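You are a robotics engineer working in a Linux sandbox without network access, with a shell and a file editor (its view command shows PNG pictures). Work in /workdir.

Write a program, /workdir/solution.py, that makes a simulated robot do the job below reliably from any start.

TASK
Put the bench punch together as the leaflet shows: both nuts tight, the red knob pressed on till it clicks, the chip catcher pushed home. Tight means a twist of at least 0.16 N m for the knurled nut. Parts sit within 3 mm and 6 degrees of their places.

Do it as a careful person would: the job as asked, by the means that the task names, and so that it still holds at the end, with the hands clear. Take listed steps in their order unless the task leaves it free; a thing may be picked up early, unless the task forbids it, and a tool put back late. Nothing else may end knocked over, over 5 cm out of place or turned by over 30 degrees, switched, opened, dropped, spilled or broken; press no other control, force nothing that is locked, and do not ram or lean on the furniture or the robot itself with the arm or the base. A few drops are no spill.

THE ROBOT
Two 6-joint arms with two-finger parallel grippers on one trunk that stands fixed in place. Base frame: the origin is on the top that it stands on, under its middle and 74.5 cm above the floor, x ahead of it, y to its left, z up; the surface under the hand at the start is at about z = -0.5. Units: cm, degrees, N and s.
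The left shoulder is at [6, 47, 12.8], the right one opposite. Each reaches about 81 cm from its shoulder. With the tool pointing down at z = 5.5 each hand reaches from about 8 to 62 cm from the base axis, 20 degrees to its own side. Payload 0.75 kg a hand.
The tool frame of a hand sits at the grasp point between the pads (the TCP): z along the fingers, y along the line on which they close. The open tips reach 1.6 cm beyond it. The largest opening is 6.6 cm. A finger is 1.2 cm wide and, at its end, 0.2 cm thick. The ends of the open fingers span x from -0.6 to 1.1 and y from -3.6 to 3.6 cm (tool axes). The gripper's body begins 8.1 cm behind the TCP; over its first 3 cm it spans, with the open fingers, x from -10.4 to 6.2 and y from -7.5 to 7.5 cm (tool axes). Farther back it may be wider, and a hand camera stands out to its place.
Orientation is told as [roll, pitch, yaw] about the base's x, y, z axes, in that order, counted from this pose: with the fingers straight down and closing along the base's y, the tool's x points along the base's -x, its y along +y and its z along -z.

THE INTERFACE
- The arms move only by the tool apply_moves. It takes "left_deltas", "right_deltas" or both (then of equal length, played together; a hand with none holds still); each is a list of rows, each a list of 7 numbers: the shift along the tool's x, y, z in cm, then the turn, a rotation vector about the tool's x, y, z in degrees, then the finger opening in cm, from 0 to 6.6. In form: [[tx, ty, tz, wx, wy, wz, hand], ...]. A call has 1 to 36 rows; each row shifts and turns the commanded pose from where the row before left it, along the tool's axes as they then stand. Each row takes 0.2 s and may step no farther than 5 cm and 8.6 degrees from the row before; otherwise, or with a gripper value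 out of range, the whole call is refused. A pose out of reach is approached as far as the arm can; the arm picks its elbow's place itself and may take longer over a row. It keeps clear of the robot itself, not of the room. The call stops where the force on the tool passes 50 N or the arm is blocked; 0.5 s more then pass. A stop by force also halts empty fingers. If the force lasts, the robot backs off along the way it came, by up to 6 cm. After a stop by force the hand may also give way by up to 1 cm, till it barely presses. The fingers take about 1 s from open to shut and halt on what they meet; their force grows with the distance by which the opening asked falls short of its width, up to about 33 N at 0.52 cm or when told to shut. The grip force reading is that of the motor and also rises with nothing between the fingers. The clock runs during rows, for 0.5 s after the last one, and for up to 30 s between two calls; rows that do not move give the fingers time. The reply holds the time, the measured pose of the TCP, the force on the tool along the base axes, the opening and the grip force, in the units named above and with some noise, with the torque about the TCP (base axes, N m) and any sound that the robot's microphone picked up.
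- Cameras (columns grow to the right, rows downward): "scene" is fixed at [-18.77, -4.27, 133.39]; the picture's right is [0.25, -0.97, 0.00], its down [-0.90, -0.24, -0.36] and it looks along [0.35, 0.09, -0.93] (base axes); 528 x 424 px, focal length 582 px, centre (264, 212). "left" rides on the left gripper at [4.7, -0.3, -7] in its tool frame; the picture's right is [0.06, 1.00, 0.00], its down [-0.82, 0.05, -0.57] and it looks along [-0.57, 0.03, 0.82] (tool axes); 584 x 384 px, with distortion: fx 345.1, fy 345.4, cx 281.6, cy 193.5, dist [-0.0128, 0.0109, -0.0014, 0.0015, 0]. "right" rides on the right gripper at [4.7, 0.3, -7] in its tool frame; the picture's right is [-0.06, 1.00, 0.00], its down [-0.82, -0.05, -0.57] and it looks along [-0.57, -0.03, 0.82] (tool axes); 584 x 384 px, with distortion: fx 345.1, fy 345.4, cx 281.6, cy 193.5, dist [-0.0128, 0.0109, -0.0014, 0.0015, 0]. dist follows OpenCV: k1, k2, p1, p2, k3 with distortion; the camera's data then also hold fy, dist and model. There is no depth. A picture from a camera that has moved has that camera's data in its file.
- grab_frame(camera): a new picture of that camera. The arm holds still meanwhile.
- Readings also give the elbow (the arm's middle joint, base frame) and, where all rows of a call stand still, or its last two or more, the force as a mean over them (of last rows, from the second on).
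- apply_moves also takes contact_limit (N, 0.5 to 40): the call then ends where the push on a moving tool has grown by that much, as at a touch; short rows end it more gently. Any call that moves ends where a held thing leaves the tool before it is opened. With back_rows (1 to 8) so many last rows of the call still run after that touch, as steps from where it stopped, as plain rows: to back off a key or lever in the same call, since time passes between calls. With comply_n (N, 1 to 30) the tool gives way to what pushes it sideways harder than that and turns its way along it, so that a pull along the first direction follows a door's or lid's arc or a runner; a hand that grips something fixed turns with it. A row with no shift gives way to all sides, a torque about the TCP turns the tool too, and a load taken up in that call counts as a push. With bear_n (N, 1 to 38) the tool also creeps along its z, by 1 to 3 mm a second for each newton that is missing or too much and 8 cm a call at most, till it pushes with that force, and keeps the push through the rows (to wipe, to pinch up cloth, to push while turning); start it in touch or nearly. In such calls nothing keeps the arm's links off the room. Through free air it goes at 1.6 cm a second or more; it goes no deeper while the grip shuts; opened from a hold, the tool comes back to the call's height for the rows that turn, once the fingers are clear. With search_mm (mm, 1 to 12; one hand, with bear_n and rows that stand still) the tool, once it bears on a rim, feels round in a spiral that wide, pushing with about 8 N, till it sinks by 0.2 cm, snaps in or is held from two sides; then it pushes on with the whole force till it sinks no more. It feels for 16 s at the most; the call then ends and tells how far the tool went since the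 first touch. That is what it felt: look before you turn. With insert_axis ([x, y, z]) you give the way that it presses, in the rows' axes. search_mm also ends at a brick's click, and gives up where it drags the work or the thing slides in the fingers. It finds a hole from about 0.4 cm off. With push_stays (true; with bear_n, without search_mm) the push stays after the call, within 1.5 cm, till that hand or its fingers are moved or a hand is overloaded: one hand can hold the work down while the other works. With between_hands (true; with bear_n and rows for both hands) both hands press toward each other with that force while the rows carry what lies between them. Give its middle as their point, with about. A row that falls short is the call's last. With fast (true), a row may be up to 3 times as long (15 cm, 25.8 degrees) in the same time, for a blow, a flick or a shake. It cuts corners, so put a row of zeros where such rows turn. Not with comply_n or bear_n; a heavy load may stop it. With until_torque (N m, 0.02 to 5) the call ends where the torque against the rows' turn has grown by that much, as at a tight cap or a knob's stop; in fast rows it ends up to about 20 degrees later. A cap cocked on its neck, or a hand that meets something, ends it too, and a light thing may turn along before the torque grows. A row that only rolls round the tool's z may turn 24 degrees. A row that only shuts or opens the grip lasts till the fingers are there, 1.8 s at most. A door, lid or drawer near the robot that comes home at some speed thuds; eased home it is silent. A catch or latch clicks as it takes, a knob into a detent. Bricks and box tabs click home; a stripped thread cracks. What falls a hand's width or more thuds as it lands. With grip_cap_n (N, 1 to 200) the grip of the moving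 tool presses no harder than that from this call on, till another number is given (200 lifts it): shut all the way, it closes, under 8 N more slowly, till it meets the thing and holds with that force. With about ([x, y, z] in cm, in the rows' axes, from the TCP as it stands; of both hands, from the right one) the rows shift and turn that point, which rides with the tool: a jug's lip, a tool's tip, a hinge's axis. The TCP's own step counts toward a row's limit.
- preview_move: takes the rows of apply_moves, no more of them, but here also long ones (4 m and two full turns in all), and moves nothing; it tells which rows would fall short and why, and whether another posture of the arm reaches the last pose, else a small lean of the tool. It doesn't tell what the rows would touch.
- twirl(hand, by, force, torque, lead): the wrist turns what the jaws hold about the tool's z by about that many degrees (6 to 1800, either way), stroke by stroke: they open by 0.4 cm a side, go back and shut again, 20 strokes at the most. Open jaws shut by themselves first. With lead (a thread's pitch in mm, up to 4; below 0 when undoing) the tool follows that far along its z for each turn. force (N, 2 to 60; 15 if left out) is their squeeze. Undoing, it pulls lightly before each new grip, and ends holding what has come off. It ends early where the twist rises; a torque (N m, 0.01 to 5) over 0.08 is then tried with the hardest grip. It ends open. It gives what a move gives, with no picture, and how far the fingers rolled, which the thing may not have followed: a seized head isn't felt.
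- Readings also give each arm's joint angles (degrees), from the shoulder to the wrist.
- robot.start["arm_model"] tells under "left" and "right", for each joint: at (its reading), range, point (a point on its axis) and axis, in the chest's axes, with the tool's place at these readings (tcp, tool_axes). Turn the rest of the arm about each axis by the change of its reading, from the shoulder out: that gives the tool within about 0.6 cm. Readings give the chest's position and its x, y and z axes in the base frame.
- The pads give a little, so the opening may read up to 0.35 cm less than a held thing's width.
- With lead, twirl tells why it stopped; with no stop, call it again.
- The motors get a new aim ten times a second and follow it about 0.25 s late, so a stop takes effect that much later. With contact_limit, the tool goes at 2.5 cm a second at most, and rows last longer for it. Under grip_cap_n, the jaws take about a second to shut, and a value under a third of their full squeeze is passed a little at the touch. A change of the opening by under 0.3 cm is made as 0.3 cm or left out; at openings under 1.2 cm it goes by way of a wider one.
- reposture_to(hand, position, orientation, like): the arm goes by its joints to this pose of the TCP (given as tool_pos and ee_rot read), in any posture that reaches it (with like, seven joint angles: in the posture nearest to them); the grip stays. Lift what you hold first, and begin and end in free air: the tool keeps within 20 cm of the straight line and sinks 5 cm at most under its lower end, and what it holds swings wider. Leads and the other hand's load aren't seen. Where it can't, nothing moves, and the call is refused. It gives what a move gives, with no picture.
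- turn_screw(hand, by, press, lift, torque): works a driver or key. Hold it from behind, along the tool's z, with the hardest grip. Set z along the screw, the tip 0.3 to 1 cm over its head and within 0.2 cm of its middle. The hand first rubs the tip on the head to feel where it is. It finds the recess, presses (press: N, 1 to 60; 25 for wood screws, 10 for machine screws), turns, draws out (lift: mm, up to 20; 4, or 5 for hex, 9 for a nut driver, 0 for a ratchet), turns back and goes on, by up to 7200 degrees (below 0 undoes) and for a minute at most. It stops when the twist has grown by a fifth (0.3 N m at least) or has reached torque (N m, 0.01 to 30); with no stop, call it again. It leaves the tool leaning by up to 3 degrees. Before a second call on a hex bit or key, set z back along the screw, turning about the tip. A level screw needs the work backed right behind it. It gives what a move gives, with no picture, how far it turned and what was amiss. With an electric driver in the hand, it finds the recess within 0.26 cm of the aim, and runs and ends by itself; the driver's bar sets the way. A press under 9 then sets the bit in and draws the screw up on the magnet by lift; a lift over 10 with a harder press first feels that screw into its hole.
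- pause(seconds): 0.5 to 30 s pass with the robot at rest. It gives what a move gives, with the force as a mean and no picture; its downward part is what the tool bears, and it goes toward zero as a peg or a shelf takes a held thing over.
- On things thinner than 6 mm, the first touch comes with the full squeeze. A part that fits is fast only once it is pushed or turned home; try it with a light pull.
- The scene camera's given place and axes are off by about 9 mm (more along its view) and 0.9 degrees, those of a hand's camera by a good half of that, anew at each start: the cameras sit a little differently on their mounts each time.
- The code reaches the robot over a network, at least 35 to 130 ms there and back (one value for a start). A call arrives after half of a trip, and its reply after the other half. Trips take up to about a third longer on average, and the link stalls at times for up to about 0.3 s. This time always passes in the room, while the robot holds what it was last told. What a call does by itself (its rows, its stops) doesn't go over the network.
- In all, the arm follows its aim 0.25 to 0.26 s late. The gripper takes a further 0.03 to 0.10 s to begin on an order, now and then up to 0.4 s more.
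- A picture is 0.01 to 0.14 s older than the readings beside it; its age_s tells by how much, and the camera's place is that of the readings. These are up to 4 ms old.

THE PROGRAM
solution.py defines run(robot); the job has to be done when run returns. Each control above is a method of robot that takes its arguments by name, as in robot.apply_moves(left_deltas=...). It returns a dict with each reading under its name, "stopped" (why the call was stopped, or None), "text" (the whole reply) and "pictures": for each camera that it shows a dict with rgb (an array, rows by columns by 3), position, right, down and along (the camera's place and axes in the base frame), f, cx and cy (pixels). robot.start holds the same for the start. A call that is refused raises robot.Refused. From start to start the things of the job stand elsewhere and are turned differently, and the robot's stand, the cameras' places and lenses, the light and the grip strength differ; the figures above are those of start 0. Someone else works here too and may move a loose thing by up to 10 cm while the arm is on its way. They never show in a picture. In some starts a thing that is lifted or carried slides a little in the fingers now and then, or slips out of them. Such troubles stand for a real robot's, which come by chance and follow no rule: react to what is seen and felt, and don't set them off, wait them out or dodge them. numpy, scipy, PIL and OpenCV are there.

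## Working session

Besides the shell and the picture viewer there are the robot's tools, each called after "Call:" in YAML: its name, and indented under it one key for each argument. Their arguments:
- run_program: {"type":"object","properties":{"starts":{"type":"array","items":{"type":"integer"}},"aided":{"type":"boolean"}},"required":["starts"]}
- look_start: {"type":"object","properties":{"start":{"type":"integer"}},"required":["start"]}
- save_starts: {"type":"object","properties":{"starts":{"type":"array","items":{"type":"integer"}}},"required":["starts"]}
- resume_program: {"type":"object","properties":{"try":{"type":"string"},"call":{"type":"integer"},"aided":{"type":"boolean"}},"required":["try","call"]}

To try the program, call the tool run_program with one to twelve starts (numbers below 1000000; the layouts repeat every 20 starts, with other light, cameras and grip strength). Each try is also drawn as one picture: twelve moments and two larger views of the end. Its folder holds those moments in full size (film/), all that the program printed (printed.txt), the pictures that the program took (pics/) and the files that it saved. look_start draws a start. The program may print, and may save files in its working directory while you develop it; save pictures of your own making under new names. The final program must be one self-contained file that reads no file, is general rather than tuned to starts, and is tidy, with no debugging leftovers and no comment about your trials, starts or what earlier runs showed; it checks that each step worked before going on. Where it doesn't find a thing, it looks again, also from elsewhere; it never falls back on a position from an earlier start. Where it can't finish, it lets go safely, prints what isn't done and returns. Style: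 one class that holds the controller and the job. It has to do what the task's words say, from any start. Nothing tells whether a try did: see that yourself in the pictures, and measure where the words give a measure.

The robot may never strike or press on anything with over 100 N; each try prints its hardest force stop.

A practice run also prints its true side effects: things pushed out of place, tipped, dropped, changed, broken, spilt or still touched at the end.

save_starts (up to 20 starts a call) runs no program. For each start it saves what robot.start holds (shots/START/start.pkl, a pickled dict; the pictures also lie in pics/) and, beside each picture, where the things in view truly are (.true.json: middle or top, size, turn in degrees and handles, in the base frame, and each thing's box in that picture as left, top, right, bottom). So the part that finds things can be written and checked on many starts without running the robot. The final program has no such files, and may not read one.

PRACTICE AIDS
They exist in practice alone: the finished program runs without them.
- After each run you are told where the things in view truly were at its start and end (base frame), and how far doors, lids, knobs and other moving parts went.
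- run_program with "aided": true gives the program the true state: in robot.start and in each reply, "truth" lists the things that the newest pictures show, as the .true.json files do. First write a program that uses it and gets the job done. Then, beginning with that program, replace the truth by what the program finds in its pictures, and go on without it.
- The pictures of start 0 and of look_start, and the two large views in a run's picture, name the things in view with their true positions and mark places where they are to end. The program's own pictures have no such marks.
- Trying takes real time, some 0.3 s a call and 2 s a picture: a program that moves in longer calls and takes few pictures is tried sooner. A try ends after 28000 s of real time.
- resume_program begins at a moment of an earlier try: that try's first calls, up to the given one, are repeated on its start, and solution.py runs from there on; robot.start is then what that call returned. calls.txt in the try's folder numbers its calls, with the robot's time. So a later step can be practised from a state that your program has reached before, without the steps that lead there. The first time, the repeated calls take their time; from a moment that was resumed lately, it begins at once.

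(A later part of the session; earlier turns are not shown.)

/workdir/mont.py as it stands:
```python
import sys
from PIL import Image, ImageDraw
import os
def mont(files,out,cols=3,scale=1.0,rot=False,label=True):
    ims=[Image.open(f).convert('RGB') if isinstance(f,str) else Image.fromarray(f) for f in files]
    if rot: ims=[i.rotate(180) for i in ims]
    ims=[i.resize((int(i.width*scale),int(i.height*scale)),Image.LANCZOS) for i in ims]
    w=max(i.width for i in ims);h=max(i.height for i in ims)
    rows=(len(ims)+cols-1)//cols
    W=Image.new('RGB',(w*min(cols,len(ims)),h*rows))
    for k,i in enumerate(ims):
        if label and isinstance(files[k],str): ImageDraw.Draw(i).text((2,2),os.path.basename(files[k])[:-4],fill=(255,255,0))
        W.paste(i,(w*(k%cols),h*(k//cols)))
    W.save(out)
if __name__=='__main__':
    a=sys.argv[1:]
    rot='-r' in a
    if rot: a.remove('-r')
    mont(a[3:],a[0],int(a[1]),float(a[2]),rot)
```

```bash
cd /workdir && cat src/f_move.py src/g_see.py
```

```text
class PunchAssembler:
    """Drives both arms and puts the bench punch together."""

    def __init__(self, robot):
        self.robot = robot
        self.hands = [Record(name=name, chain=make_chain(robot.start, name), offsets=np.zeros(6), slack=np.zeros(6),
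                             opening=OPEN, held=None) for name in SIDES]
        self.things = [Record(kind=kind, shape=shape, pose=None, seat=None)
                       for kind, shape in SHAPES.items() for _ in range(1 + (kind in SMALL))]
        self.base = self.all_of("base")[0]
        self.sightings = []
        self.table = -0.5
        self.take_readings(robot.start)
        for hand in self.hands:
            hand.aim = hand.read.copy()
            hand.told_mount = inv(camera_pose(robot.start["pictures"][hand.name])) @ forward(hand.chain, hand.read)
            hand.mount = hand.finger_mount = hand.told_mount

    def all_of(self, *kinds):
        return [thing for thing in self.things if thing.kind in kinds]

    # ------------------------------------------------------------------------ talking to the robot

    def take_readings(self, reply):
        self.reply = reply
        for hand in self.hands:
            rotation = Rotation.from_euler("xyz", reply[hand.name + "_ee_rot"], degrees=True).as_matrix()
            joints = np.array(reply[hand.name + "_joint angles"])[hand.chain.used] * hand.chain.signs
            finer = inverse(hand.chain, frame(rotation, reply[hand.name + "_tool_pos"]) @ FINGERS_DOWN)
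            hand.read = finer if finer is not None and np.abs(finer - joints).max() < 2 else joints
            hand.width = reply[hand.name + "_width"]

    def joints(self, hand):
        return hand.read + hand.offsets

    def tool(self, hand):
        return forward(hand.chain, self.joints(hand))

    def other(self, hand):
        return self.hands[self.hands[0] is hand]

    def send(self, hand, aims, **options):
        """Play a row for each of the aims, which are joint angles as the motors count them."""
        pose, rows = forward(hand.chain, hand.aim), []
        for aim in aims:
            goal = forward(hand.chain, aim)
            step = to_twist(inv(pose) @ goal)
            for left in range(int(max(norm(step[:3]) / 4.8, norm(step[3:]) / 8.4)) + 1, 0, -1):
                following = blend(pose, goal, 1 / left)
                rows.append([*np.round(to_twist(inv(pose) @ following), 6).tolist(), float(hand.opening)])
                pose = following
        before, lag = hand.read, hand.aim - hand.read
        hand.aim = np.array(aims[-1])
        for first in range(0, len(rows), 36):
            self.take_readings(self.robot.apply_moves(**{hand.name + "_deltas": rows[first:first + 36]}, **options))
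            if self.reply["stopped"] or "out of reach" in self.reply["text"]:
                hand.aim, hand.slack = hand.read.copy(), np.zeros(6)
                return False
        moved = hand.read - before
        slack = np.clip(hand.slack + (hand.aim - hand.read - lag) / FRICTION_LAG, -1, 1)
        hand.slack = np.where(np.abs(moved) > 0.25, np.sign(moved), slack)
        return True

    def set_opening(self, hand, opening):
        hand.opening = float(np.clip(opening, 0, OPEN))
        self.send(hand, [hand.aim] * 2)

    # ------------------------------------------------------------------------ reach and clearance

    def solve(self, hand, pose):
        """Joint angles for a pose of the tool, or None unless it lies comfortably within reach."""
        joints = inverse(hand.chain, pose)
        if joints is None or joints[2] < 30 or joints[4] < 12 or abs(joints[3]) > 110:
            return None
        read = joints - hand.offsets
        return joints if np.all((read > hand.chain.limits[:, 0] + 4) & (read < hand.chain.limits[:, 1] - 4)) else None

    def arm_spheres(self, hand, joints, spheres):
        frames = link_frames(hand.chain, joints)
        links = [frames[a][:3, 3] + share * (frames[a + 1][:3, 3] - frames[a][:3, 3])
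                 for a, share in ((2, 0.8), (2, 0.6), (2, 0.4), (2, 0.2), (2, 0))]
        return np.vstack([apply(frames[-1], spheres[:, :3]), links]), np.r_[spheres[:, 3], [4.0] * len(links)]

    def clearances(self, hand, path, opening, load=None, ignore=()):
        """For each set of joint angles, the room around each sphere of the arm and of a load (thing, grip)."""
        spheres = gripper_spheres(opening, inv(hand.mount)[:3, 3])
        if load:
            points = load[0].shape.points
            points = apply(load[1], points[::1 + len(points) // 90])
            spheres = np.vstack([spheres, np.c_[points, np.zeros(len(points))]])
        placed = [self.arm_spheres(hand, joints, spheres) for joints in path]
        centres, radii = np.vstack([centre for centre, _ in placed]), placed[0][1]
        room = self.room_at(centres, [*ignore, *(load[:1] if load else ())])
        partner = self.other(hand)
        others, sizes = self.arm_spheres(partner, self.joints(partner),
                                         gripper_spheres(partner.width, inv(partner.mount)[:3, 3]))
        room = np.minimum(room, (cdist(centres, others) - sizes).min(1) - ARM_GAP)
        return room.reshape(len(path), -1) - radii

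    def room_at(self, points, ignore=()):
        """Distance from points to the table, the robot's stand and all things known to lie about."""
        room = np.minimum(points[:, 2] - self.table, distance_to(STAND, points))
        for thing in self.things:
            if thing.pose is not None and not any(thing is skipped for skipped in ignore):
                local = apply(inv(thing.pose), points)
                near = np.all((local > thing.shape.points.min(0) - 8) & (local < thing.shape.points.max(0) + 8), axis=1)
                if near.any():
                    room[near] = np.minimum(room[near], distance_to(thing.shape, local[near]))
        return room

    def load_of(self, hand):
        return (hand.held, hand.grip) if hand.held else None

    # ------------------------------------------------------------------------ moving

    def raised(self, hand, joints, height):
        """Joint angles with the tool at least so high above the table, drawn in where the reach needs it."""
        pose = forward(hand.chain, joints)
        rise = self.table + height - pose[2, 3]
        if rise <= 0:
            return joints
        inward = unit((hand.chain.shoulder - pose[:3, 3]) * [1, 1, 0])
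        for pull in (0, 0.15, 0.3, 0.5):
            higher = self.solve(hand, shift(rise * (EZ + pull * inward)) @ pose)
            if higher is not None and np.abs(higher - joints).max() < 90:
                return higher
        return joints - np.eye(6)[1] * rise / max(norm(pose[:3, 3] - hand.chain.shoulder), 30) / DEG

    def leg(self, hand, a, b, pace):
        """Joint angles from a to b in rows of at most about pace cm, easing in and out."""
        ends = [forward(hand.chain, joints)[:3, 3] for joints in (a, (a + b) / 2, b)]
        length = max(norm(np.diff(ends, axis=0), axis=1).sum(), 0.4 * np.abs(b - a).max())
        shares = np.linspace(0, 1, int(1.3 * length / pace + np.sqrt(length / pace)) + 2)[1:]
        return [a + (b - a) * (share - 0.8 * np.sin(2 * np.pi * share) / (2 * np.pi)) for share in shares]

    def route(self, hand, goal):
        """Corner points of the lowest way to the goal that keeps clear of everything, or None."""
        start, best = self.joints(hand), (-0.3, None)
        for height, folded in itertools.product((0, 7, 11, 15, 19, 23, 28), (0, 1)):
            corners = [start, self.raised(hand, start, height), self.raised(hand, goal, height), goal]
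            if folded:
                middle = (corners[1] + corners[2]) / 2
                corners.insert(2, self.raised(hand, middle + [0, -18, 26, 0, -8, 0], height))
            path = [start] + [joints for a, b in zip(corners, corners[1:]) for joints in self.leg(hand, a, b, 2.0)]
            room = self.clearances(hand, path, hand.width, self.load_of(hand)).min(1)
            gone = np.r_[0, np.cumsum(np.abs(np.diff(path, axis=0)).max(1))]
            wanted = np.minimum(TRAVEL_GAP, np.minimum(room[0] + 0.04 * gone, room[-1] + 0.04 * (gone[-1] - gone)) - 0.1)
            spare = (room - wanted).min()
            if spare >= 0:
                return corners
            best = max(best, (spare, corners), key=lambda option: option[0])
        return best[1]

    def travel(self, hand, goal):
        corners = self.route(hand, goal)
        if corners is None:
            raise RuntimeError("no clear way for the %s arm" % hand.name)
        corners[0] = hand.aim + hand.offsets
        aims = [joints - hand.offsets for a, b in zip(corners, corners[1:]) if np.abs(b - a).max() > 1e-6
                for joints in self.leg(hand, a, b, 2.8 if hand.held else 3.8)]
        if aims and not self.send(hand, aims + aims[-1:]):
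            raise RuntimeError("the %s arm was stopped on its way" % hand.name)

    def park(self, hand):
        goal = np.array([12 * SIDES[hand.name], -22, 105, 0, 90, 0.0])
        if np.abs(self.joints(hand) - goal)[:3].max() > 5:
            goal[5] = np.clip(self.joints(hand)[5], -90, 90)
            self.travel(hand, goal)

    def glide(self, hand, pose, pace=1.0, **options):
        """Move the tool straight from where it truly is to a pose, allowing for the joints' friction."""
        start, here, aims = self.joints(hand), self.tool(hand), []
        count = int(norm(pose[:3, 3] - here[:3, 3]) / pace) + 1
        for row in range(count):
            joints = inverse(hand.chain, blend(here, pose, (row + 1) / count))
            if joints is None:
                raise RuntimeError("out of the %s arm's reach" % hand.name)
            way = np.clip((joints - start) / 0.15, -1, 1)
            aims.append(hand.aim + joints - start + 0.85 * way ** 2 * (np.sign(way) - hand.slack) * FRICTION_LAG)
        return self.send(hand, aims, **options)

    def settle(self, hand, pose, tolerance):
        """Glide to a pose and correct till the fingertips are that near their place."""
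        for _ in range(5):
            if not self.glide(hand, pose):
                return False
            log("    settle", apply(inv(pose) @ self.tool(hand), PADS) - PADS)  #dbg
            if norm(apply(pose - self.tool(hand), PADS)) < tolerance:
                return True
        return False

    # ------------------------------------------------------------------------ looking

    def look(self, hand):
        picture = self.robot.grab_frame(camera=hand.name)["pictures"][hand.name]
        view = make_view(picture)
        view.hand, view.read = hand, inverse(hand.chain, camera_pose(picture) @ hand.told_mount)
        view.load = self.load_of(hand)
        if view.read is None:
            view.read = hand.read
        mask_fingers(view, hand.finger_mount, hand.width)
        return view

    def camera(self, view):
        """The pose of the bench in a view's camera frame."""
        return view.hand.mount @ inv(forward(view.hand.chain, view.read + view.hand.offsets))

    def stance(self, hand, point, lean, roll, spin):
        """An orientation of the tool at a point: leaning away from the shoulder and sideways, spun about itself."""
        return turn(EZ, heading(point - hand.chain.shoulder)) @ turn(EX, roll) @ turn(EY, 180 - lean) @ turn(EZ, spin)

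    def effort(self, hand, joints):
        return np.abs(joints - self.joints(hand)).max() / 100

    def look_at(self, hand, point, distance, cost, ignore=()):
        """Take a picture of a point from the free place with the least cost(line of sight, tool pose), if any."""
        options, lens = [], inv(hand.mount)
        for angles in itertools.product((-10, 5, 20, 35, 50), (-20, 0, 20), range(-160, 161, 20)):
            pose = self.stance(hand, point, *angles)
            pose = shift(point - apply(pose @ lens, EZ * distance)) @ pose
            joints = self.solve(hand, pose)
            if joints is not None:
                options.append((cost((pose @ lens)[:3, 2], pose) + self.effort(hand, joints), joints, pose @ lens))
        for _, joints, eye in sorted(options, key=lambda option: option[0]):
            sight_line = point + np.outer(np.arange(2.5, distance, 0.5), -eye[:3, 2])
            if (self.room_at(sight_line, ignore).min() > 0.3
                    and self.clearances(hand, [joints], hand.width, self.load_of(hand)).min() > TRAVEL_GAP + 0.5
                    and self.route(hand, joints) is not None):
                self.travel(hand, joints)
                return [self.look(hand)]
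        return []

    def fit(self, thing, views, pose, spread, reaches=(8, 5, 3, 2, 2)):
        sightings = []
        for view in views:
            camera = self.camera(view)
            view.blockers = [(other, inv(camera @ other.pose)) for other in self.things if other.pose is not None]
            if view.load:
                view.blockers.append((view.load[0], inv(view.hand.mount @ view.load[1])))
            sightings.append((view, thing, camera, np.eye(4)))
        return fit_pose(pose, sightings, spread, reaches)

    def match(self, shape, views, poses, offsets, blur, detail=70):
        """Try each pose at all offsets; returns (score, pose at its best offset) with the best first."""
        cameras, ranking = [self.camera(view) for view in views], []
        for pose in poses:
            sums, counts = 0, 0
            for view, camera in zip(views, cameras):
                placed = camera @ pose
                points, tangents = outline(shape, inv(placed)[:3, 3])
                chosen = np.linspace(0, len(points) - 1, detail).astype(int)
                fits, seen = match_shifts(view, apply(placed, points[chosen]), tangents[chosen] @ placed[:3, :3].T,
                                          offsets @ camera[:3, :3].T, blur)
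                sums, counts = sums + fits, counts + seen
            scores = sums / (counts + 0.5 * detail)
            ranking.append((scores.max(), shift(offsets[scores.argmax()]) @ pose))
        return sorted(ranking, key=lambda entry: -entry[0])

    # ------------------------------------------------------------------------ calibration

    def calibrate_mount(self, hand):
        """Find where the camera really sits from the fingers in its picture."""
        fingers, view = finger_edges(hand.width), make_view(self.robot.start["pictures"][hand.name])
        told, offsets = hand.told_mount, lattice(span(1.6, 0.08), span(1.6, 0.08), span(2.4, 0.2))
        fits, _ = match_shifts(view, apply(told, fingers.shape.points[::3]),
                               fingers.shape.tangents[::3] @ told[:3, :3].T, offsets, 2.5)
        hand.mount = hand.finger_mount = fit_pose(shift(offsets[fits.argmax()]) @ told,
                                                  [(view, fingers, np.eye(4), np.eye(4))], [0.4] * 3 + [0.3] * 3).pose

    def sight(self, thing, view, guesses, reaches=(10, 6, 4, 3, 2, 2)):
        """Note where one picture shows a fixture, as a clue to the errors of the joints' readings."""
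        self.sightings = [old for old in self.sightings if old.view is not view or old.thing is not thing]
        found = max((self.fit(thing, [view], guess, [1.5] * 3 + [4] * 3, reaches) for guess in guesses),
                    key=lambda fit: fit.count * fit.share)
        log("sight", thing.kind, view.hand.name, found.share, found.count)  #dbg
        if found.share > 0.45 and found.count > 70:
            noise = found.covariance + np.diag([0.05] * 3 + [0.15] * 3) ** 2
            self.sightings.append(Record(thing=thing, view=view, seen=self.camera(view) @ found.pose,
                                         whiten=inv(np.linalg.cholesky(noise))))
            if thing.pose is None:
                thing.pose = shift(found.pose[:2, 3], self.table) @ turn(EZ, heading(found.pose[:3, 0]))

    def adjust(self):
        """Solve for the joint offsets, camera mounts, table height and fixture poses that explain all sightings."""
        fixtures = self.all_of(*FIXTURES)
        spread = np.r_[np.tile([2.0] * 6 + [0.05] * 3 + [0.3] * 3, 2), 1.0, [100.0] * 3 * len(fixtures)]
        for tolerance in (100, 30, 10, 4, 4, 4):
            strayed = np.hstack([np.r_[hand.offsets, to_twist(inv(hand.finger_mount) @ hand.mount)] for hand in self.hands]
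                                + [self.table + 0.5, np.zeros(3 * len(fixtures))])
            slopes, gaps = [np.diag(1 / spread)], [-strayed / spread]
            for sighting in self.sightings:
                hand, pose = sighting.view.hand, sighting.thing.pose
                *frames, tool = link_frames(hand.chain, sighting.view.read + hand.offsets)
                slope, arm, place = np.zeros((6, len(spread))), 12 * (hand is self.hands[1]), 25 + 3 * FIXTURES.index(sighting.thing.kind)
                for joint, (link, axis) in enumerate(zip(frames, JOINT_AXES)):
                    slope[:, arm + joint] = -adjoint(inv(pose) @ link)[:, 3 + axis]
                slope[:, arm + 6:arm + 12] = adjoint(inv(pose) @ tool)
                slope[[2, 0, 1, 5], [24, place, place + 1, place + 2]] = 1
                gap = sighting.whiten @ to_twist(inv(hand.mount @ inv(tool) @ pose) @ sighting.seen)
                sighting.error = norm(gap)
                weight = (1 + (sighting.error / tolerance) ** 2) ** -0.5
                slopes.append(weight * sighting.whiten @ slope)
                gaps.append(weight * gap)
            step = np.linalg.lstsq(np.vstack(slopes), np.hstack(gaps), rcond=None)[0]
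            for hand, change in zip(self.hands, step[:24].reshape(2, 12)):
                hand.offsets, hand.mount = hand.offsets + change[:6], hand.mount @ from_twist(change[6:])
            self.table += step[24]
            for thing, (x, y, yaw) in zip(fixtures, step[25:].reshape(-1, 3)):
                if thing.pose is not None:
                    thing.pose = thing.pose @ from_twist([x, y, step[24], 0, 0, yaw])

    def calibrate_arm(self, hand):
        """Look at the base from many sides and learn from it how far the joints are from their readings."""
        base, middle, views = self.base, np.array([28, 0, self.table]), []
        for distance, *angles in ((38, 25, 0, 150), (29, 20, 20, 100), (30, 5, 0, 40), (34, 5, -20, -20),
                                  (26, 25, 20, -80), (24, 40, -15, -150)):
            point = middle if base.pose is None else apply(base.pose, EZ * DECK_Z)
            wish = self.stance(hand, point, *np.multiply(angles, (1, -SIDES[hand.name], -SIDES[hand.name])))
            for view in self.look_at(hand, point, distance, lambda _, pose: 9 * norm((pose - wish)[:3, :3]), [base]):
                if base.pose is None:
                    poses, reach = [shift(middle) @ turn(EZ, yaw) for yaw in range(0, 360, 5)], 16
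                else:
                    poses, reach = [base.pose @ turn(EZ, yaw) for yaw in span(12, 4)], 6
                ranking = self.match(base.shape, [view], poses, lattice(span(reach, 0.5), span(reach, 0.5)), 3, 200)
                self.sight(base, view, [pose for _, pose in ranking[:reach // 2]])
                self.adjust()
                views.append(view)
        if base.pose is None:
            raise RuntimeError("the base was not found")
        for view in views:
            self.sight(base, view, [base.pose], (5, 3, 2, 2))
        self.adjust()
        log("calibrated", hand.name, hand.offsets, self.table, np.array([s.error for s in self.sightings]))  #dbg
        return views
```

```bash
cd /workdir && cat src/h_hand.py dev/x_aid.py dev/dbg.py
```

```text
    # ------------------------------------------------------------------------ planning grips

    def grip_for(self, part, pitch, spin):
        """The pose of a part in the tool frame when the fingers come at it pitched against its axis."""
        return shift(PADS) @ turn(EY, 180 + pitch) @ turn(EZ, spin) @ inv(shift(HOLDS[part.kind][0]))

    def hold_cost(self, hand, part, tool, away):
        """How awkward it is to hold a part with the tool at a pose and to shift it by away; infinite if impossible."""
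        path = [self.solve(hand, pose) for pose in (tool, tool @ shift(0, 0, -1.5), tool @ shift(0, 0, -3),
                                                    shift(away / 2) @ tool, shift(away) @ tool)]
        if any(joints is None for joints in path):
            return np.inf
        width = HOLDS[part.kind][1]
        room = np.minimum(self.clearances(hand, path, width + LEEWAY, ignore=[part]).min(0),
                          self.clearances(hand, path[:1], width, ignore=[part])[0])
        wanted = 0.4 + 0.07 * (1.5 - gripper_spheres(width, PADS * 0 - 7)[:, 2])
        margin = min((room[:len(wanted)] / wanted).min(), room[len(wanted):].min() / 2, 1)
        if margin < 0.1:
            return np.inf
        stretch = max(0, 50 - min(joints[2] for joints in path)) / 20
        return (4 * (1 - margin) ** 2 + (angle_between(tool[:3, 2], -EZ) / 40) ** 2 + stretch ** 2
                + 0.3 * (path[0][5] / 170) ** 2)

    def best_hold(self, hand, part, pose, grip, away):
        """The least awkward tool pose that has a part, held by a grip, at a pose or its like: (cost, tool pose)."""
        turns = HOLDS[part.kind][2] if part.kind != "catcher" else (0,)
        tools = [pose @ turn(EZ, angle) @ inv(grip) for angle in turns]
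        return min([(self.hold_cost(hand, part, tool, away), tool) for tool in tools if tool[2, 2] < -0.4]
                   + [(np.inf, None)], key=lambda option: option[0])

    # ------------------------------------------------------------------------ handling

    def pick(self, hand, part, tool, grip):
        width = HOLDS[part.kind][1]
        hand.opening = width + LEEWAY
        self.travel(hand, self.solve(hand, tool @ shift(0, 0, -3)))
        self.settle(hand, tool @ shift(0, 0, -1.6), 0.25)
        self.settle(hand, tool, 0.13)
        self.set_opening(hand, 0)
        log("gripped", part.kind, hand.width, width, self.reply[hand.name + "_finger_force"])  #dbg
        hand.held, hand.grip, part.pose = part, grip, None
        self.glide(hand, shift(0, 0, 3) @ self.tool(hand))
        self.check_grip(hand, self.look(hand))

    def check_grip(self, hand, view):
        """See how the part sits between the fingers."""
        part = hand.held
        view.blockers = []
        guess = inv(shift(PADS)) @ hand.grip
        found = fit_pose(shift(PADS), [(view, part, hand.mount, guess)], [0.2, 0.05, 0.2, 1.5, 5, 1.0], (12, 8, 5, 3, 2, 2))
        log("in hand", part.kind, found.share, found.count, to_twist(inv(shift(PADS)) @ found.pose))  #dbg
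        hand.grip = found.pose @ guess

    def gauge(self, hand):
        """Look at the held part and the base together; returns the base's pose as this arm finds it here."""
        view = self.look(hand)
        self.check_grip(hand, view)
        found = self.fit(self.base, [view], self.base.pose, [0.1] * 3 + [0.3] * 3, (6, 4, 2, 2))
        log("gauge", found.share, found.count, to_twist(inv(self.base.pose) @ found.pose))  #dbg
        return found.pose

    def let_go(self, hand):
        part, hand.held = hand.held, None
        part.pose = self.tool(hand) @ hand.grip
        self.set_opening(hand, HOLDS[part.kind][1] + LEEWAY)
        self.glide(hand, self.tool(hand) @ shift(0, 0, -3))
import json,traceback
def from_truth(A,k):
    L=json.load(open(f'/workdir/shots/{k%20}/pics/000_scene.true.json'))['things']
    b=[t for t in L if t['name']=='bench punch base'][0]
    B=shift(b['centre'][:2],b['foot_top_z'][0])@turn(EZ,b['yaw'])
    log('base err',to_twist(inv(B)@A.base.pose))
    W=A.base.pose@inv(B);W=shift(A.base.pose[:3,3]-B[:3,3])
    for t in L:
        kind=dbg.KIND[t['name']]
        if kind=='base': continue
        th=[x for x in A.all_of(kind) if x.pose is None][0];th.tilt=t['tilt']
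        th.pose=W@shift(t['centre'][:2],t['foot_top_z'][0])@turn(EZ,t['yaw'])
        if kind=='leaflet': th.pose=th.pose@shift(0,-9.65,0.2)@turn(EX,61)
def relook(A,h,part):
    c=apply(part.pose,HOLDS[part.kind][0]);h.opening=OPEN
    d=14 if part.kind in SMALL else 24
    views=A.look_at(h,c,d,lambda s,p:3*abs(s[2]+.75),[part])
    s0=inv(A.camera(views[0]))[:3,2]
    views+=A.look_at(h,c,d,lambda s,p:3*abs(s[2]+.75)+5*max(0,s@s0-.7),[part])
    r=A.match(part.shape,views,[part.pose],lattice(span(.8,.08),span(.8,.08),span(.2,.1)),2)
    f=A.fit(part,views,r[0][1],[.3]*3+[3,3,3 if part.kind not in SMALL+('knob',) else .01],(4,3,2,2))
    log('relook',part.kind,r[0][0],f.share,f.count,to_twist(inv(part.pose)@f.pose));part.pose=f.pose
def truth(A,kind):
    return [(np.round(apply(inv(A.base.pose),t['centre']),2).tolist(),t['tilt']) for t in A.robot.last or [] if dbg.KIND[t['name']]==kind]
def fetch(A,part,place,entry):
    seat=A.base.pose@shift(place);best=(np.inf,)
    h=min(A.hands,key=lambda h:norm(h.chain.shoulder-part.pose[:3,3]))
    A.park(A.other(h));relook(A,h,part)
    for pitch in range(-45,46,15):
        g=A.grip_for(part,pitch,0)
        c1,t1=A.best_hold(h,part,part.pose,g,EZ*3)
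        if c1>best[0] or t1 is None: continue
        c2,t2=A.best_hold(h,part,seat,g,EZ*(entry+1.5))
        if c1+c2<best[0]: best=(c1+c2,pitch,g,t1,t2)
    log('plan',part.kind,best[:2]);_,_,g,t1,t2=best
    A.pick(h,part,t1,g)
    return h,inv(A.base.pose)@t2@g
def mate(A,h,part,seat,entry,offs=()):
    ends=[(s*POST_X,0,0) for s in PAIR] if part.kind in('guide','bar') else [(0,0,0)]
    over=entry+(3.2 if part.kind=='pin' else 1.5)
    A.travel(h,A.solve(h,A.base.pose@seat@shift(0,0,over)@inv(h.grip)))
    base=A.gauge(h)
    def now(): return inv(base@seat)@A.tool(h)@h.grip
    def rep(t): log('   ',t,apply(now(),ends)-EZ*entry,to_twist(now())[3:],np.array(A.reply[h.name+'_wrist_force']))
    for k in range(len(offs)+12):
        o=offs[k] if k<len(offs) else (0,0)
        goal=lambda z:base@seat@shift(o[0],o[1],entry+z)@inv(h.grip)
        log('peck',k,o)
        for z in ((2.6,1.6) if part.kind=='pin' and not k else ())+(.9,.55,.25):
            A.glide(h,goal(z));rep(z)
        if len(o)>2:
            A.send(h,[h.aim]*3,bear_n=o[2],search_mm=4);rep('search');h.aim=h.read.copy()
            A.send(h,[h.aim]*2);rep('after')
        else:
            A.glide(h,goal(-.45),.3);rep('down')
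        base=A.gauge(h);rep('seen');log('truth',truth(A,part.kind))
        if k>=len(offs) and apply(now(),ends)[:,2].max()<entry-.25: break
    else: log('FAILED')
    while now()[2,3]>1.5:
        z=now()[2,3];A.glide(h,goal(z-1.4-entry),.5);rep('slide')
        if now()[2,3]>z-.3: break
    A.glide(h,goal(-entry-.1),.4);rep('home');base=A.gauge(h);rep('seen')
def run(robot):
    robot=dbg.Spy(robot);A=PunchAssembler(robot);dbg._S['A']=A;k=int(os.getcwd().split('start')[-1])
    L,R=A.hands
    try:
        for h in A.hands: A.calibrate_mount(h)
        for h in A.hands:
            A.park(A.other(h));A.calibrate_arm(h)
        from_truth(A,k)
        for n,(kind,place,entry) in enumerate(STEPS[:8]):
            part=min([t for t in A.all_of(kind) if t.seat is None],key=lambda t:t.tilt)
            h,seat=fetch(A,part,place,entry)
            mate(A,h,part,seat,entry,[(.1,0),(0,.1),(-.2,0),(0,-.2)] if n==1 else [(.2,.1,5)] if n==0 and k==13 else ())
            A.let_go(h);part.seat=seat;A.look(h);log('PLACED',kind,truth(A,kind))
    except Exception: log(traceback.format_exc());print('EXC')
import os,pickle,time,numpy as np,cv2
cv2.setNumThreads(1)
_S={'A':None,'n':0}
def fmt(a):
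    if isinstance(a,(float,np.floating)): return '%.2f'%a
    if isinstance(a,np.ndarray): return '['+' '.join('%.2f'%x for x in a.ravel())+']'
    return str(a)
def log(*a):
    A=_S['A'];t=A.reply['time'] if A else 0
    line='%4d %5.0f %4.0f '%(_S['n'],t,time.process_time())+' '.join(fmt(x) for x in a)
    if _S.get('echo'): print(line)
    else: open('log.txt','a').write(line+'\n')
def state(A):
    ix=lambda t:None if t is None else [o is t for o in A.things].index(True)
    return dict(table=A.table,things=[{k:v for k,v in vars(t).items() if k not in('shape','views')} for t in A.things],
        hands=[{**{k:v for k,v in vars(h).items() if k not in('held',)},'held':ix(h.held)} for h in A.hands])
def restore(A,s):
    A.table=s['table']
    for t,d in zip(A.things,s['things']): vars(t).update(d)
    for h,d in zip(A.hands,s['hands']):
        vars(h).update(d);h.held=None if d['held'] is None else A.things[d['held']]
def keep(A,hand,picture): pass
class Spy:
    """records every call with the controller's state before it"""
    def __init__(s,robot):
        s.r=robot;s.start=robot.start;s.Refused=robot.Refused;s.truth={}
        s.f=open('calls.pkl','wb');pickle.dump(dict(n=0,name='start',reply=robot.start),s.f);s.last=robot.start.get('truth')
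    def __getattr__(s,name):
        def call(**kw):
            st=pickle.dumps(state(_S['A'])) if _S['A'] else None
            r=getattr(s.r,name)(**kw);_S['n']+=1
            if r.get('truth'): s.last=r['truth']
            q=dict(r);q['pictures']={c:{k:v for k,v in p.items() if k!='rgb'} for c,p in (r.get('pictures') or {}).items()}
            pickle.dump(dict(n=_S['n'],name=name,kw=kw,reply=q,state=st),s.f);s.f.flush()
            extra=[l for l in r['text'].split('\n') if l.strip() and not l.startswith(('left_','right_','chest','time')) and 'joints allow' not in l]
            if name!='grab_frame' and (extra or r['stopped']): log('  >>',name,r['stopped'],' / '.join(extra)[:400])
            return r
        return call
def calls(d):
    o=[]
    with open(d+'/calls.pkl','rb') as f:
        while True:
            try:o.append(pickle.load(f))
            except Exception:return o
KIND={'bench punch base':'base','chip catcher':'catcher','guide block':'guide','press bar':'bar','die bush':'bush','punch spring':'spring','cutter pin':'pin','knurled nut':'nut','palm knob':'knob','punch parts board':'parts board','punch bar board':'bar board','punch leaflet':'leaflet'}
```

```bash
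cd /workdir && ls runs runs/009_start7 && cat runs/009_start7/log.txt | sed -n 1,200p; cat dev/v.py dev/fake.py
```

```text
runs:
002_start0
003_start0
004_start0
005_start0
005_start2
006_start0
007_start1
008_start1
009_start0
009_start13
009_start15
009_start19
009_start27
009_start7

runs/009_start7:
calls.pkl
calls.txt
film
film.png
log.txt
pics
printed.txt
solution.py
   3    10    2 sight base left 0.91 716.11
   5    14    2 sight base left 0.87 685.82
   7    18    2 sight base left 0.82 849.55
   9    22    2 sight base left 0.88 836.85
  11    27    2 sight base left 0.90 863.84
  13    31    3 sight base left 0.88 743.28
  13    31    3 sight base left 0.91 715.86
  13    31    3 sight base left 0.87 684.04
  13    31    3 sight base left 0.81 840.50
  13    31    3 sight base left 0.87 836.43
  13    31    3 sight base left 0.91 865.07
  13    31    3 sight base left 0.88 745.15
  13    31    3 calibrated left [-0.00 0.29 -0.01 -3.26 0.41 1.14] -0.65 [1.55 1.47 1.16 1.17 1.33 1.67]
  16    45    3 sight base right 0.85 732.95
  18    49    3 sight base right 0.90 689.97
  20    53    3 sight base right 0.76 724.26
  22    57    3 sight base right 0.88 759.37
  24    62    4 sight base right 0.76 569.14
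  26    66    4 sight base right 0.90 679.78
  26    66    4 sight base right 0.85 734.29
  26    66    4 sight base right 0.90 690.46
  26    66    4 sight base right 0.76 722.56
  26    66    4 sight base right 0.88 759.87
  26    66    4 sight base right 0.76 564.91
  26    66    4 sight base right 0.90 677.95
  26    66    4 calibrated right [-0.14 -0.11 0.00 0.98 -1.08 1.19] -0.68 [1.84 1.46 1.08 1.24 1.23 1.80 3.52 2.77 0.62 1.90 1.58 1.51]
  26    66    4 base err [-0.27 0.02 -0.08 0.00 0.00 0.29]
  30    73    4 relook bush 0.56 0.86 206.53 [-0.06 -0.05 0.05 0.42 -0.81 0.00]
  30    73    5 plan bush (np.float64(2.3803388581926863), 0)
  32    81    5     settle [-0.23 0.02 -0.16]
  33    82    5     settle [-0.02 0.05 0.02]
  34    83    5     settle [0.04 0.14 -0.02]
  35    84    5     settle [0.16 -0.06 0.18]
  36    84    5     settle [-0.05 0.05 -0.15]
  37    85    5     settle [-0.08 -0.12 -0.02]
  38    86    5     settle [-0.04 -0.04 0.06]
  39    87    5 gripped bush 2.12 2.18 21.00
  41    89    5 in hand bush 0.98 69.56 [0.10 0.06 -0.17 0.91 -0.73 0.00]
  44    98    5 in hand bush 1.00 70.74 [0.00 -0.00 -0.02 0.17 0.12 -0.00]
  44    98    5 gauge 0.69 115.30 [-0.07 -0.10 0.10 0.08 0.01 -0.12]
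  44    98    5 peck 0 (0, 0)
  45    99    5     0.90 [0.14 0.01 0.67] [-0.14 -0.28 0.15] [2.10 1.90 2.20]
  46   100    5     0.55 [0.16 -0.10 0.35] [-0.34 -0.48 0.24] [-1.50 -4.90 0.80]
  47   100    5     0.25 [-0.07 0.00 0.26] [0.03 0.12 -0.37] [2.60 5.20 0.10]
  48   101    5     down [0.01 -0.02 -0.58] [0.25 0.03 0.11] [2.20 3.30 2.40]
  49   101    5 in hand bush 0.85 60.14 [0.00 0.00 -0.00 -0.03 0.20 0.00]
  49   101    5 gauge 0.47 66.82 [-0.04 -0.03 -0.03 0.13 0.00 -0.07]
  49   101    5     seen [-0.06 0.02 -0.45] [0.28 0.27 0.06] [2.20 3.30 2.40]
  49   101    5 truth [([-3.64, 0.01, 3.68], 0), ([-3.63, 28.05, 1.68], 0)]
  50   102    5     home [-0.04 -0.05 -0.57] [0.09 0.17 0.05] [-4.60 -9.30 3.30]
  51   102    5 in hand bush 0.78 54.50 [-0.01 0.00 0.01 0.24 -0.13 0.00]
  51   102    5 gauge 0.49 69.14 [-0.07 0.00 -0.01 0.21 0.00 -0.05]
  51   102    5     seen [-0.05 -0.08 -0.60] [-0.15 0.13 0.03] [-4.60 -9.30 3.30]
  54   106    6 PLACED bush [([-3.64, 0.01, 3.48], 0), ([-3.63, 28.05, 1.68], 0)]
  58   117    6 relook bush 0.52 0.61 136.99 [0.01 -0.08 0.05 -0.42 0.43 0.00]
  58   117    7 plan bush (np.float64(1.8681113755286483), 0)
  60   124    7     settle [0.04 -0.05 -0.00]
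  61   125    7     settle [-0.04 -0.18 0.00]
  62   125    7     settle [0.12 -0.11 0.19]
  63   126    7     settle [-0.06 0.02 -0.11]
  64   127    7 gripped bush 2.02 2.18 20.70
  66   129    7 in hand bush 0.85 59.62 [0.09 0.05 0.01 0.25 0.54 0.00]
  68   135    7 in hand bush 0.94 65.65 [-0.00 0.00 0.00 -0.18 -0.19 0.00]
  68   135    7 gauge 0.65 121.62 [0.02 0.01 0.07 0.22 0.09 -0.08]
  68   135    7 peck 0 (0.1, 0)
  69   136    7     0.90 [-0.15 0.04 0.56] [0.16 0.44 -0.02] [0.10 2.40 2.90]
  70   137    7     0.55 [-0.04 0.03 0.31] [0.06 0.34 0.08] [-2.80 -8.40 -1.90]
  71   137    7     0.25 [0.11 -0.03 0.25] [0.06 0.24 0.08] [-3.80 -11.60 -0.30]
  72   138    7     down [0.28 -0.10 0.03] [-0.32 -0.57 0.06] [4.50 6.10 10.30]
  73   138    7 in hand bush 0.98 68.58 [0.01 0.00 -0.03 0.18 -0.45 0.00]
  73   138    7 gauge 0.71 95.87 [0.06 0.00 0.04 0.20 0.00 -0.02]
  73   138    7     seen [0.28 -0.14 0.09] [-0.58 -1.00 0.00] [4.50 6.10 10.30]
  73   138    7 truth [([-3.64, 0.01, 3.48], 0), ([4.16, -0.24, 4.28], 1)]
  73   138    7 peck 1 (0, 0.1)
  74   139    7     0.90 [-0.17 0.14 0.09] [0.10 0.12 -0.09] [0.00 -5.80 -2.40]
  75   140    7     0.55 [-0.15 0.23 0.54] [0.29 0.32 -0.08] [-4.10 -11.70 -0.70]
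  76   141    7     0.25 [-0.04 0.14 0.12] [0.19 0.42 -0.08] [-4.40 -11.30 8.10]
  77   142    7     down [0.21 -0.02 0.06] [-0.40 -0.19 0.02] [-0.30 -2.60 14.40]
  78   142    7 in hand bush 0.97 62.91 [-0.02 -0.00 -0.05 -0.06 -3.54 0.00]
  78   142    7 gauge 0.68 95.40 [0.03 -0.00 0.05 0.19 0.12 -0.06]
  78   142    7     seen [0.30 0.00 0.10] [-0.21 -3.72 0.05] [-0.30 -2.60 14.40]
  78   142    7 truth [([-3.64, 0.01, 3.48], 0), ([4.26, -0.25, 4.28], 3)]
  78   142    7 peck 2 (-0.2, 0)
  79   143    7     0.90 [-0.15 0.04 -0.27] [0.32 0.19 -0.00] [-2.80 -10.00 -1.60]
  80   143    7     0.55 [-0.22 0.08 0.18] [0.13 0.39 -0.17] [2.00 2.40 -4.00]
  81   144    7     0.25 [-0.19 0.15 0.30] [0.03 0.19 0.13] [4.40 10.70 -2.40]
  82   145    7     down [-0.09 0.03 -0.07] [-0.17 -0.22 0.43] [1.30 2.00 2.40]
  83   145    7 in hand bush 0.97 63.11 [-0.00 -0.00 0.01 -0.21 -0.26 -0.01]
  83   145    7 gauge 0.67 119.82 [0.01 0.00 -0.05 0.23 0.29 -0.14]
  83   145    7     seen [-0.08 0.04 0.04] [0.21 -0.52 0.50] [1.30 2.00 2.40]
  83   145    7 truth [([-3.64, 0.01, 3.48], 0), ([4.38, 0.05, 4.08], 0)]
  83   145    7 peck 3 (0, -0.2)
  84   146    7     0.90 [-0.16 -0.06 0.71] [0.21 0.28 0.04] [-4.40 -13.20 -1.70]
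  85   147    7     0.55 [0.28 -0.28 0.54] [-0.26 -0.43 -0.22] [-1.40 -2.00 0.90]
  86   148    7     0.25 [-0.12 -0.13 0.22] [0.10 0.17 0.34] [4.80 14.80 -0.80]
  87   150    7     down [0.04 -0.15 0.20] [0.03 -0.22 -0.26] [-0.40 1.50 11.30]
  88   150    7 in hand bush 0.94 60.92 [-0.00 0.00 0.00 -0.18 0.08 -0.00]
  88   150    7 gauge 0.72 117.68 [0.04 -0.03 -0.01 0.05 -0.13 -0.18]
  88   150    7     seen [0.02 -0.13 0.12] [-0.22 0.04 -0.22] [-0.40 1.50 11.30]
  88   150    7 truth [([-3.64, 0.01, 3.48], 0), ([4.17, -0.04, 4.28], 0)]
  88   150    7 peck 4 (0, 0)
  89   150    7     0.90 [-0.24 0.12 0.21] [0.45 0.75 0.13] [-0.40 -2.00 -4.50]
  90   151    7     0.55 [0.11 -0.03 0.54] [0.08 -0.26 -0.14] [-0.70 -1.90 -4.20]
  91   152    7     0.25 [0.07 -0.16 0.32] [-0.31 -0.36 -0.32] [4.70 14.40 -1.40]
  92   153    7     down [0.01 -0.17 0.11] [-0.41 -0.36 -0.22] [2.20 5.80 7.20]
  93   153    7 in hand bush 0.91 59.29 [0.00 -0.00 -0.00 -0.05 0.17 -0.00]
  93   153    7 gauge 0.70 115.94 [0.06 -0.04 -0.01 0.08 -0.11 0.04]
  93   153    7     seen [0.00 -0.20 0.12] [-0.33 -0.23 -0.44] [2.20 5.80 7.20]
  93   153    7 truth [([-3.64, 0.01, 3.48], 0), ([4.07, -0.04, 4.28], 1)]
  93   153    7 peck 5 (0, 0)
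  94   154    7     0.90 [-0.11 0.02 0.59] [0.34 0.28 0.12] [-0.80 -3.00 -4.50]
  95   155    7     0.55 [-0.00 -0.14 0.71] [-0.14 -0.02 -0.44] [3.70 9.60 -0.10]
  96   155    7     0.25 [0.07 -0.13 0.20] [-0.24 -0.23 -0.15] [2.30 8.10 0.70]
  97   156    7     down [-0.01 0.10 -0.53] [0.23 0.18 0.40] [1.70 2.00 2.30]
  98   156    7 in hand bush 0.81 52.51 [0.00 0.00 0.00 0.03 -0.00 0.00]
  98   156    7 gauge 0.68 105.99 [0.05 -0.05 -0.02 0.01 -0.01 0.01]
  98   156    7     seen [-0.02 0.10 -0.52] [0.30 0.25 0.43] [1.70 2.00 2.30]
  98   156    7 truth [([-3.64, 0.01, 3.48], 0), ([4.37, -0.05, 3.68], 0)]
  99   157    7     home [0.06 0.07 -0.67] [0.02 0.05 -0.05] [2.40 5.30 10.00]
 100   157    7 in hand bush 0.81 52.62 [-0.00 0.00 -0.00 -0.11 -0.27 -0.00]
 100   157    7 gauge 0.67 100.27 [0.06 -0.02 -0.01 0.11 0.01 -0.14]
 100   157    7     seen [0.08 0.06 -0.68] [0.16 -0.33 0.09] [2.40 5.30 10.00]
 103   161    8 PLACED bush [([-3.64, 0.01, 3.48], 0), ([4.37, -0.05, 3.48], 0)]
 108   174    8 relook guide 0.55 0.74 585.49 [-0.19 -0.34 -0.31 1.00 -0.11 -0.31]
 108   174    8 plan guide (np.float64(1.5579405584506885), 0)
 110   179    8     settle [0.08 -0.08 0.01]
 111   180    8     settle [-0.03 0.02 0.02]
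 112   181    8 gripped guide 3.56 3.58 21.00
 114   183    8 in hand guide 0.81 127.39 [0.06 0.06 -0.26 0.52 0.28 0.06]
 117   191    8 in hand guide 0.72 112.85 [-0.05 -0.01 0.08 0.06 -0.67 -0.05]
 117   191    8 gauge 1.00 23.00 [0.02 -0.09 -0.04 0.02 -0.03 0.04]
 117   191    8 peck 0 (0, 0)
 118   192    8     0.90 [-10.28 -0.18 0.99 10.12 -0.07 0.90] [0.05 0.25 0.32] [-0.30 0.30 0.10]
 119   193    8     0.55 [-10.17 0.07 0.20 10.23 -0.04 0.26] [0.13 -0.16 -0.29] [6.40 -12.50 -2.00]
 120   194    8     0.25 [-10.30 0.01 0.23 10.10 -0.02 0.22] [-0.16 0.04 -0.08] [5.30 -8.30 -2.80]
 121   195    8     down [-10.22 -0.17 -0.03 10.18 -0.09 -0.00] [-0.55 -0.07 0.24] [1.80 -3.50 0.40]
 122   195    8 in hand guide 0.73 114.55 [-0.03 0.01 0.03 0.02 -0.31 0.07]
 122   195    8 gauge 1.00 21.00 [0.03 -0.08 -0.04 0.01 -0.04 0.02]
 122   195    8     seen [-10.18 -0.14 -0.11 10.22 -0.07 0.02] [-0.58 -0.39 0.19] [1.80 -3.50 0.40]
 122   195    8 truth [([0.37, 0.08, 12.88], 1)]
 122   195    8 peck 1 (0, 0)
 123   196    8     0.90 [-10.33 0.21 0.75 10.07 0.06 0.74] [0.18 0.03 -0.41] [-5.80 10.30 -5.40]
 124   197    8     0.55 [-10.17 -0.20 0.72 10.23 -0.18 0.74] [-0.09 -0.07 0.07] [-1.20 0.80 -1.60]
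 125   198    8     0.25 [-10.16 -0.01 0.06 10.24 0.07 0.05] [0.21 0.03 0.24] [5.40 -13.40 -1.90]
 126   198    8     down [-10.16 0.07 -0.17 10.24 0.03 -0.14] [-0.01 -0.08 -0.12] [4.20 -10.30 -0.50]
 127   198    8 in hand guide 0.72 113.68 [-0.01 0.00 0.00 -0.03 -0.02 0.00]
 127   198    8 gauge 1.00 22.00 [0.03 -0.09 -0.05 0.02 -0.04 0.03]
 127   198    8     seen [-10.15 0.06 -0.18 10.25 0.01 -0.14] [0.03 -0.10 -0.13] [4.20 -10.30 -0.50]
 127   198    8 truth [([0.37, -0.02, 12.78], 1)]
 127   198    8 peck 2 (0, 0)
 128   200    8     0.90 [-10.22 0.17 0.67 10.18 0.13 0.55] [0.32 0.31 -0.12] [0.80 -0.30 -6.80]
 129   200    8     0.55 [-9.98 -0.15 0.68 10.42 0.03 0.86] [-0.63 -0.50 0.49] [6.90 -11.00 -0.90]
 130   201    8     0.25 [-10.35 -0.06 0.58 10.05 -0.06 0.57] [-0.36 0.00 0.01] [0.00 -0.50 0.90]
 131   202    8     down [-10.26 -0.03 -0.05 10.13 -0.22 -0.01] [-0.38 -0.11 -0.54] [-3.30 3.80 4.10]
 132   202    8 in hand guide 0.71 109.43 [-0.00 -0.00 0.00 -0.07 -0.60 0.08]
 132   202    8 gauge 1.00 22.00 [0.03 -0.07 -0.04 0.01 -0.05 0.03]
 132   202    8     seen [-10.25 0.01 -0.16 10.14 -0.21 0.09] [-0.32 -0.71 -0.62] [-3.30 3.80 4.10]
 132   202    8 truth [([0.47, 0.07, 12.88], 1)]
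 132   202    8 peck 3 (0, 0)
 133   203    8     0.90 [-10.26 0.11 0.35 10.14 0.17 0.23] [1.09 0.34 0.16] [-5.30 10.80 -5.20]
 134   204    8     0.55 [-10.19 -0.08 0.34 10.21 -0.08 0.34] [-0.22 0.00 0.01] [5.20 -13.10 -1.10]
 135   205    8     0.25 [-10.20 -0.06 0.34 10.20 -0.09 0.34] [-0.22 -0.00 -0.08] [3.60 -6.90 -3.00]
 136   206    8     down [-10.16 0.09 -0.26 10.24 0.04 -0.22] [-0.02 -0.10 -0.12] [-1.20 1.20 -0.10]
 137   206    8 in hand guide 0.69 107.03 [-0.00 -0.00 0.00 -0.05 -0.16 0.02]
 137   206    8 gauge 1.00 22.00 [0.02 -0.08 -0.04 0.02 -0.03 0.03]
 137   206    8     seen [-10.16 0.09 -0.29 10.24 0.04 -0.20] [0.04 -0.25 -0.15] [-1.20 1.20 -0.10]
 137   206    8 truth [([0.36, -0.12, 12.68], 1)]
 137   206    8 peck 4 (0, 0)
 138   207    8     0.90 [-10.24 0.14 0.81 10.16 0.08 0.76] [0.32 0.16 -0.17] [-3.80 6.20 -4.70]
 139   208    8     0.55 [-10.18 -0.17 0.57 10.22 -0.18 0.56] [-0.57 0.04 -0.02] [2.10 -5.20 -0.40]
 140   209    8     0.25 [-10.01 -0.04 0.41 10.39 -0.01 0.54] [-0.16 -0.35 0.08] [0.80 -1.80 0.00]
 141   210    8     down [-10.04 0.06 -0.39 10.36 0.22 -0.27] [0.17 -0.35 0.46] [1.40 -2.50 2.60]
 142   210    8 in hand guide 0.74 102.77 [0.06 -0.02 -0.07 -0.06 -1.30 -0.06]
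 142   210    8 gauge 0.74 40.00 [0.06 -0.10 -0.04 0.12 -0.13 0.43]
 142   210    8     seen [-10.06 0.05 -0.57 10.33 0.08 0.05] [0.34 -1.75 0.11] [1.40 -2.50 2.60]
 142   210    8 truth [([0.26, -0.12, 12.58], 2)]
 142   210    8 peck 5 (0, 0)
 143   211    8     0.90 [-10.31 0.17 0.66 10.09 0.01 0.53] [0.53 0.35 -0.45] [-6.10 11.10 -4.80]
 144   212    8     0.55 [-10.28 -0.16 0.41 10.12 -0.15 0.32] [-0.34 0.24 0.03] [6.80 -13.10 -1.30]
 145   213    8     0.25 [-10.04 0.00 0.31 10.36 0.04 0.41] [-0.03 -0.26 0.12] [5.50 -12.00 -1.30]
 146   214    8     down [-10.20 0.02 -0.48 10.20 0.10 -0.49] [-0.13 0.03 0.22] [3.10 -6.80 1.70]
 147   214    8 in hand guide 0.74 93.12 [-0.03 0.01 0.04 0.85 -3.88 0.01]
 147   214    8 gauge 0.59 24.00 [0.05 -0.08 -0.07 -0.01 -0.06 -0.04]
 147   214    8     seen [-10.12 -0.02 -1.16 10.24 0.24 0.18] [-1.08 -3.78 0.70] [3.10 -6.80 1.70]
 147   214    8 truth [([0.36, -0.12, 12.38], 3)]
 147   214    8 peck 6 (0, 0)
 148   215    8     0.90 [-10.29 0.20 1.14 10.11 0.09 1.16] [-0.00 -0.06 -0.32] [-6.90 10.40 -5.20]
 149   216    8     0.55 [-10.26 0.01 0.50 10.14 0.04 0.38] [0.50 0.36 0.06] [-3.50 5.50 -2.60]
 150   216    8     0.25 [-10.09 -0.21 0.11 10.31 -0.15 0.13] [-0.18 -0.06 0.18] [6.90 -13.80 -0.20]
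 151   218    8     down [-10.19 0.06 -0.24 10.21 -0.02 -0.18] [-0.40 -0.17 -0.23] [5.70 -12.30 -1.10]
 152   218    8 in hand guide 0.68 83.93 [-0.01 0.00 0.02 -0.31 -0.48 -0.24]
 152   218    9 gauge 0.71 22.00 [0.03 -0.12 -0.05 0.03 -0.03 -0.03]
 152   218    9     seen [-10.19 -0.01 -0.36 10.21 -0.02 -0.14] [-0.02 -0.63 -0.04] [5.70 -12.30 -1.10]
 152   218    9 truth [([0.37, -0.02, 12.68], 1)]
 152   218    9 peck 7 (0, 0)
 153   219    9     0.90 [-10.26 0.19 0.81 10.14 0.05 0.82] [0.23 -0.02 -0.40] [-3.50 5.00 -6.40]
 154   219    9     0.55 [-10.16 -0.20 0.86 10.24 -0.00 0.98] [-0.20 -0.32 0.55] [-0.40 -0.50 0.20]
 155   220    9     0.25 [-10.14 -0.02 0.23 10.26 0.01 0.20] [0.05 0.08 0.08] [0.90 -1.70 0.10]
 156   221    9     down [-10.20 -0.01 -0.53 10.20 -0.01 -0.55] [-0.15 0.06 -0.01] [1.70 -3.10 -0.10]
 157   221    9 in hand guide 0.74 91.31 [0.00 0.00 0.00 -0.21 0.11 0.03]
import sys,pickle,glob; sys.path.insert(0,'/workdir'); sys.path.insert(0,'/workdir/dev')
import numpy as np, cv2
from mont import mont
from lib0 import *
np.set_printoptions(precision=3,suppress=True,linewidth=170)
def load(n,k=0):
    return pickle.load(open(sorted(glob.glob(f'/workdir/runs/{n:03d}_*/data.pkl'))[k],'rb'))
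def show(ims,cols=3,scale=1.0,rot=True,out='/workdir/tmp/a.png',gamma=0.7,labels=None):
    o=[]
    for k,i in enumerate(ims):
        i=(255*(np.asarray(i)/255.)**gamma).astype(np.uint8)
        if rot: i=np.ascontiguousarray(i[::-1,::-1])
        if labels is not None: cv2.putText(i,str(labels[k]),(2,14),0,0.5,(255,255,0),1)
        o.append(i)
    mont(o,out,cols,scale)
def src():
    import build
    t=build.text(True);open('/workdir/tmp/built.py','w').write(t);g={}
    exec(compile(t,'/workdir/tmp/built.py','exec'),g)
    return {k:v for k,v in g.items() if not k.startswith('__')}
def draw(view,pix,box=None,zoom=2,colors=((255,0,0),(0,255,0),(0,255,255),(255,0,255),(255,255,0))):
    im=np.clip(view.rgb,0,255).astype(np.uint8)
    if box is not None:
        x0,y0,w,h=[int(b) for b in box]
        im=cv2.copyMakeBorder(im,1000,1000,1000,1000,cv2.BORDER_CONSTANT)[y0+1000:y0+1000+h,x0+1000:x0+1000+w]
    else: x0=y0=0
    im=cv2.resize(im,None,fx=zoom,fy=zoom,interpolation=cv2.INTER_CUBIC)
    for k,P in enumerate(pix):
        for u,v in P:
            u=int(round((u-x0+.5)*zoom-.5));v=int(round((v-y0+.5)*zoom-.5))
            if 0<=u<im.shape[1] and 0<=v<im.shape[0]: im[v:v+1+(zoom>=2),u:u+1+(zoom>=2)]=colors[k%len(colors)]
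    return im
"""kinematic stand-in robot for catching plain bugs; pictures are stale"""
from v import *
class Fake:
    Refused=ValueError
    def __init__(s,k,G):
        s.G=G;s.start=pickle.load(open(f'/workdir/shots/{k}/start.pkl','rb'));s.r=dict(s.start);s.P={h:pose(s.r,h) for h in('left','right')}
        s.M={h:np.linalg.inv(s.P[h])@camT(s.r['pictures'][h]) for h in s.P};s.t=0
    def apply_moves(s,**kw):
        for h in s.P:
            for row in kw.get(h+'_deltas',[]):
                assert np.linalg.norm(row[:3])<=5 and np.linalg.norm(row[3:6])<=8.6 and 0<=row[6]<=6.6,row
                s.P[h]=s.P[h]@s.G['from_twist'](row[:6]);s.r[h+'_width']=row[6];s.t+=.2
            c=s.G['make_chain'](s.start,h);q=s.G['inverse'](c,s.P[h])*c.signs
            s.r[h+'_tool_pos']=s.P[h][:3,3];s.r[h+'_ee_rot']=Rot.from_matrix(s.P[h][:3,:3]@R0).as_euler('xyz',degrees=True);s.r[h+'_joint angles']=np.insert(q,2,0)
        s.t+=.5;s.r.update(time=s.t,stopped=None,text='',pictures={});return dict(s.r)
    def grab_frame(s,camera):
        p=dict(s.start['pictures'][camera]);C=s.P[camera]@s.M[camera]
        p.update(right=C[:3,0],down=C[:3,1],along=C[:3,2],position=C[:3,3],rgb=p['rgb']*0+100)
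        return dict(pictures={camera:p},text='',stopped=None)
```

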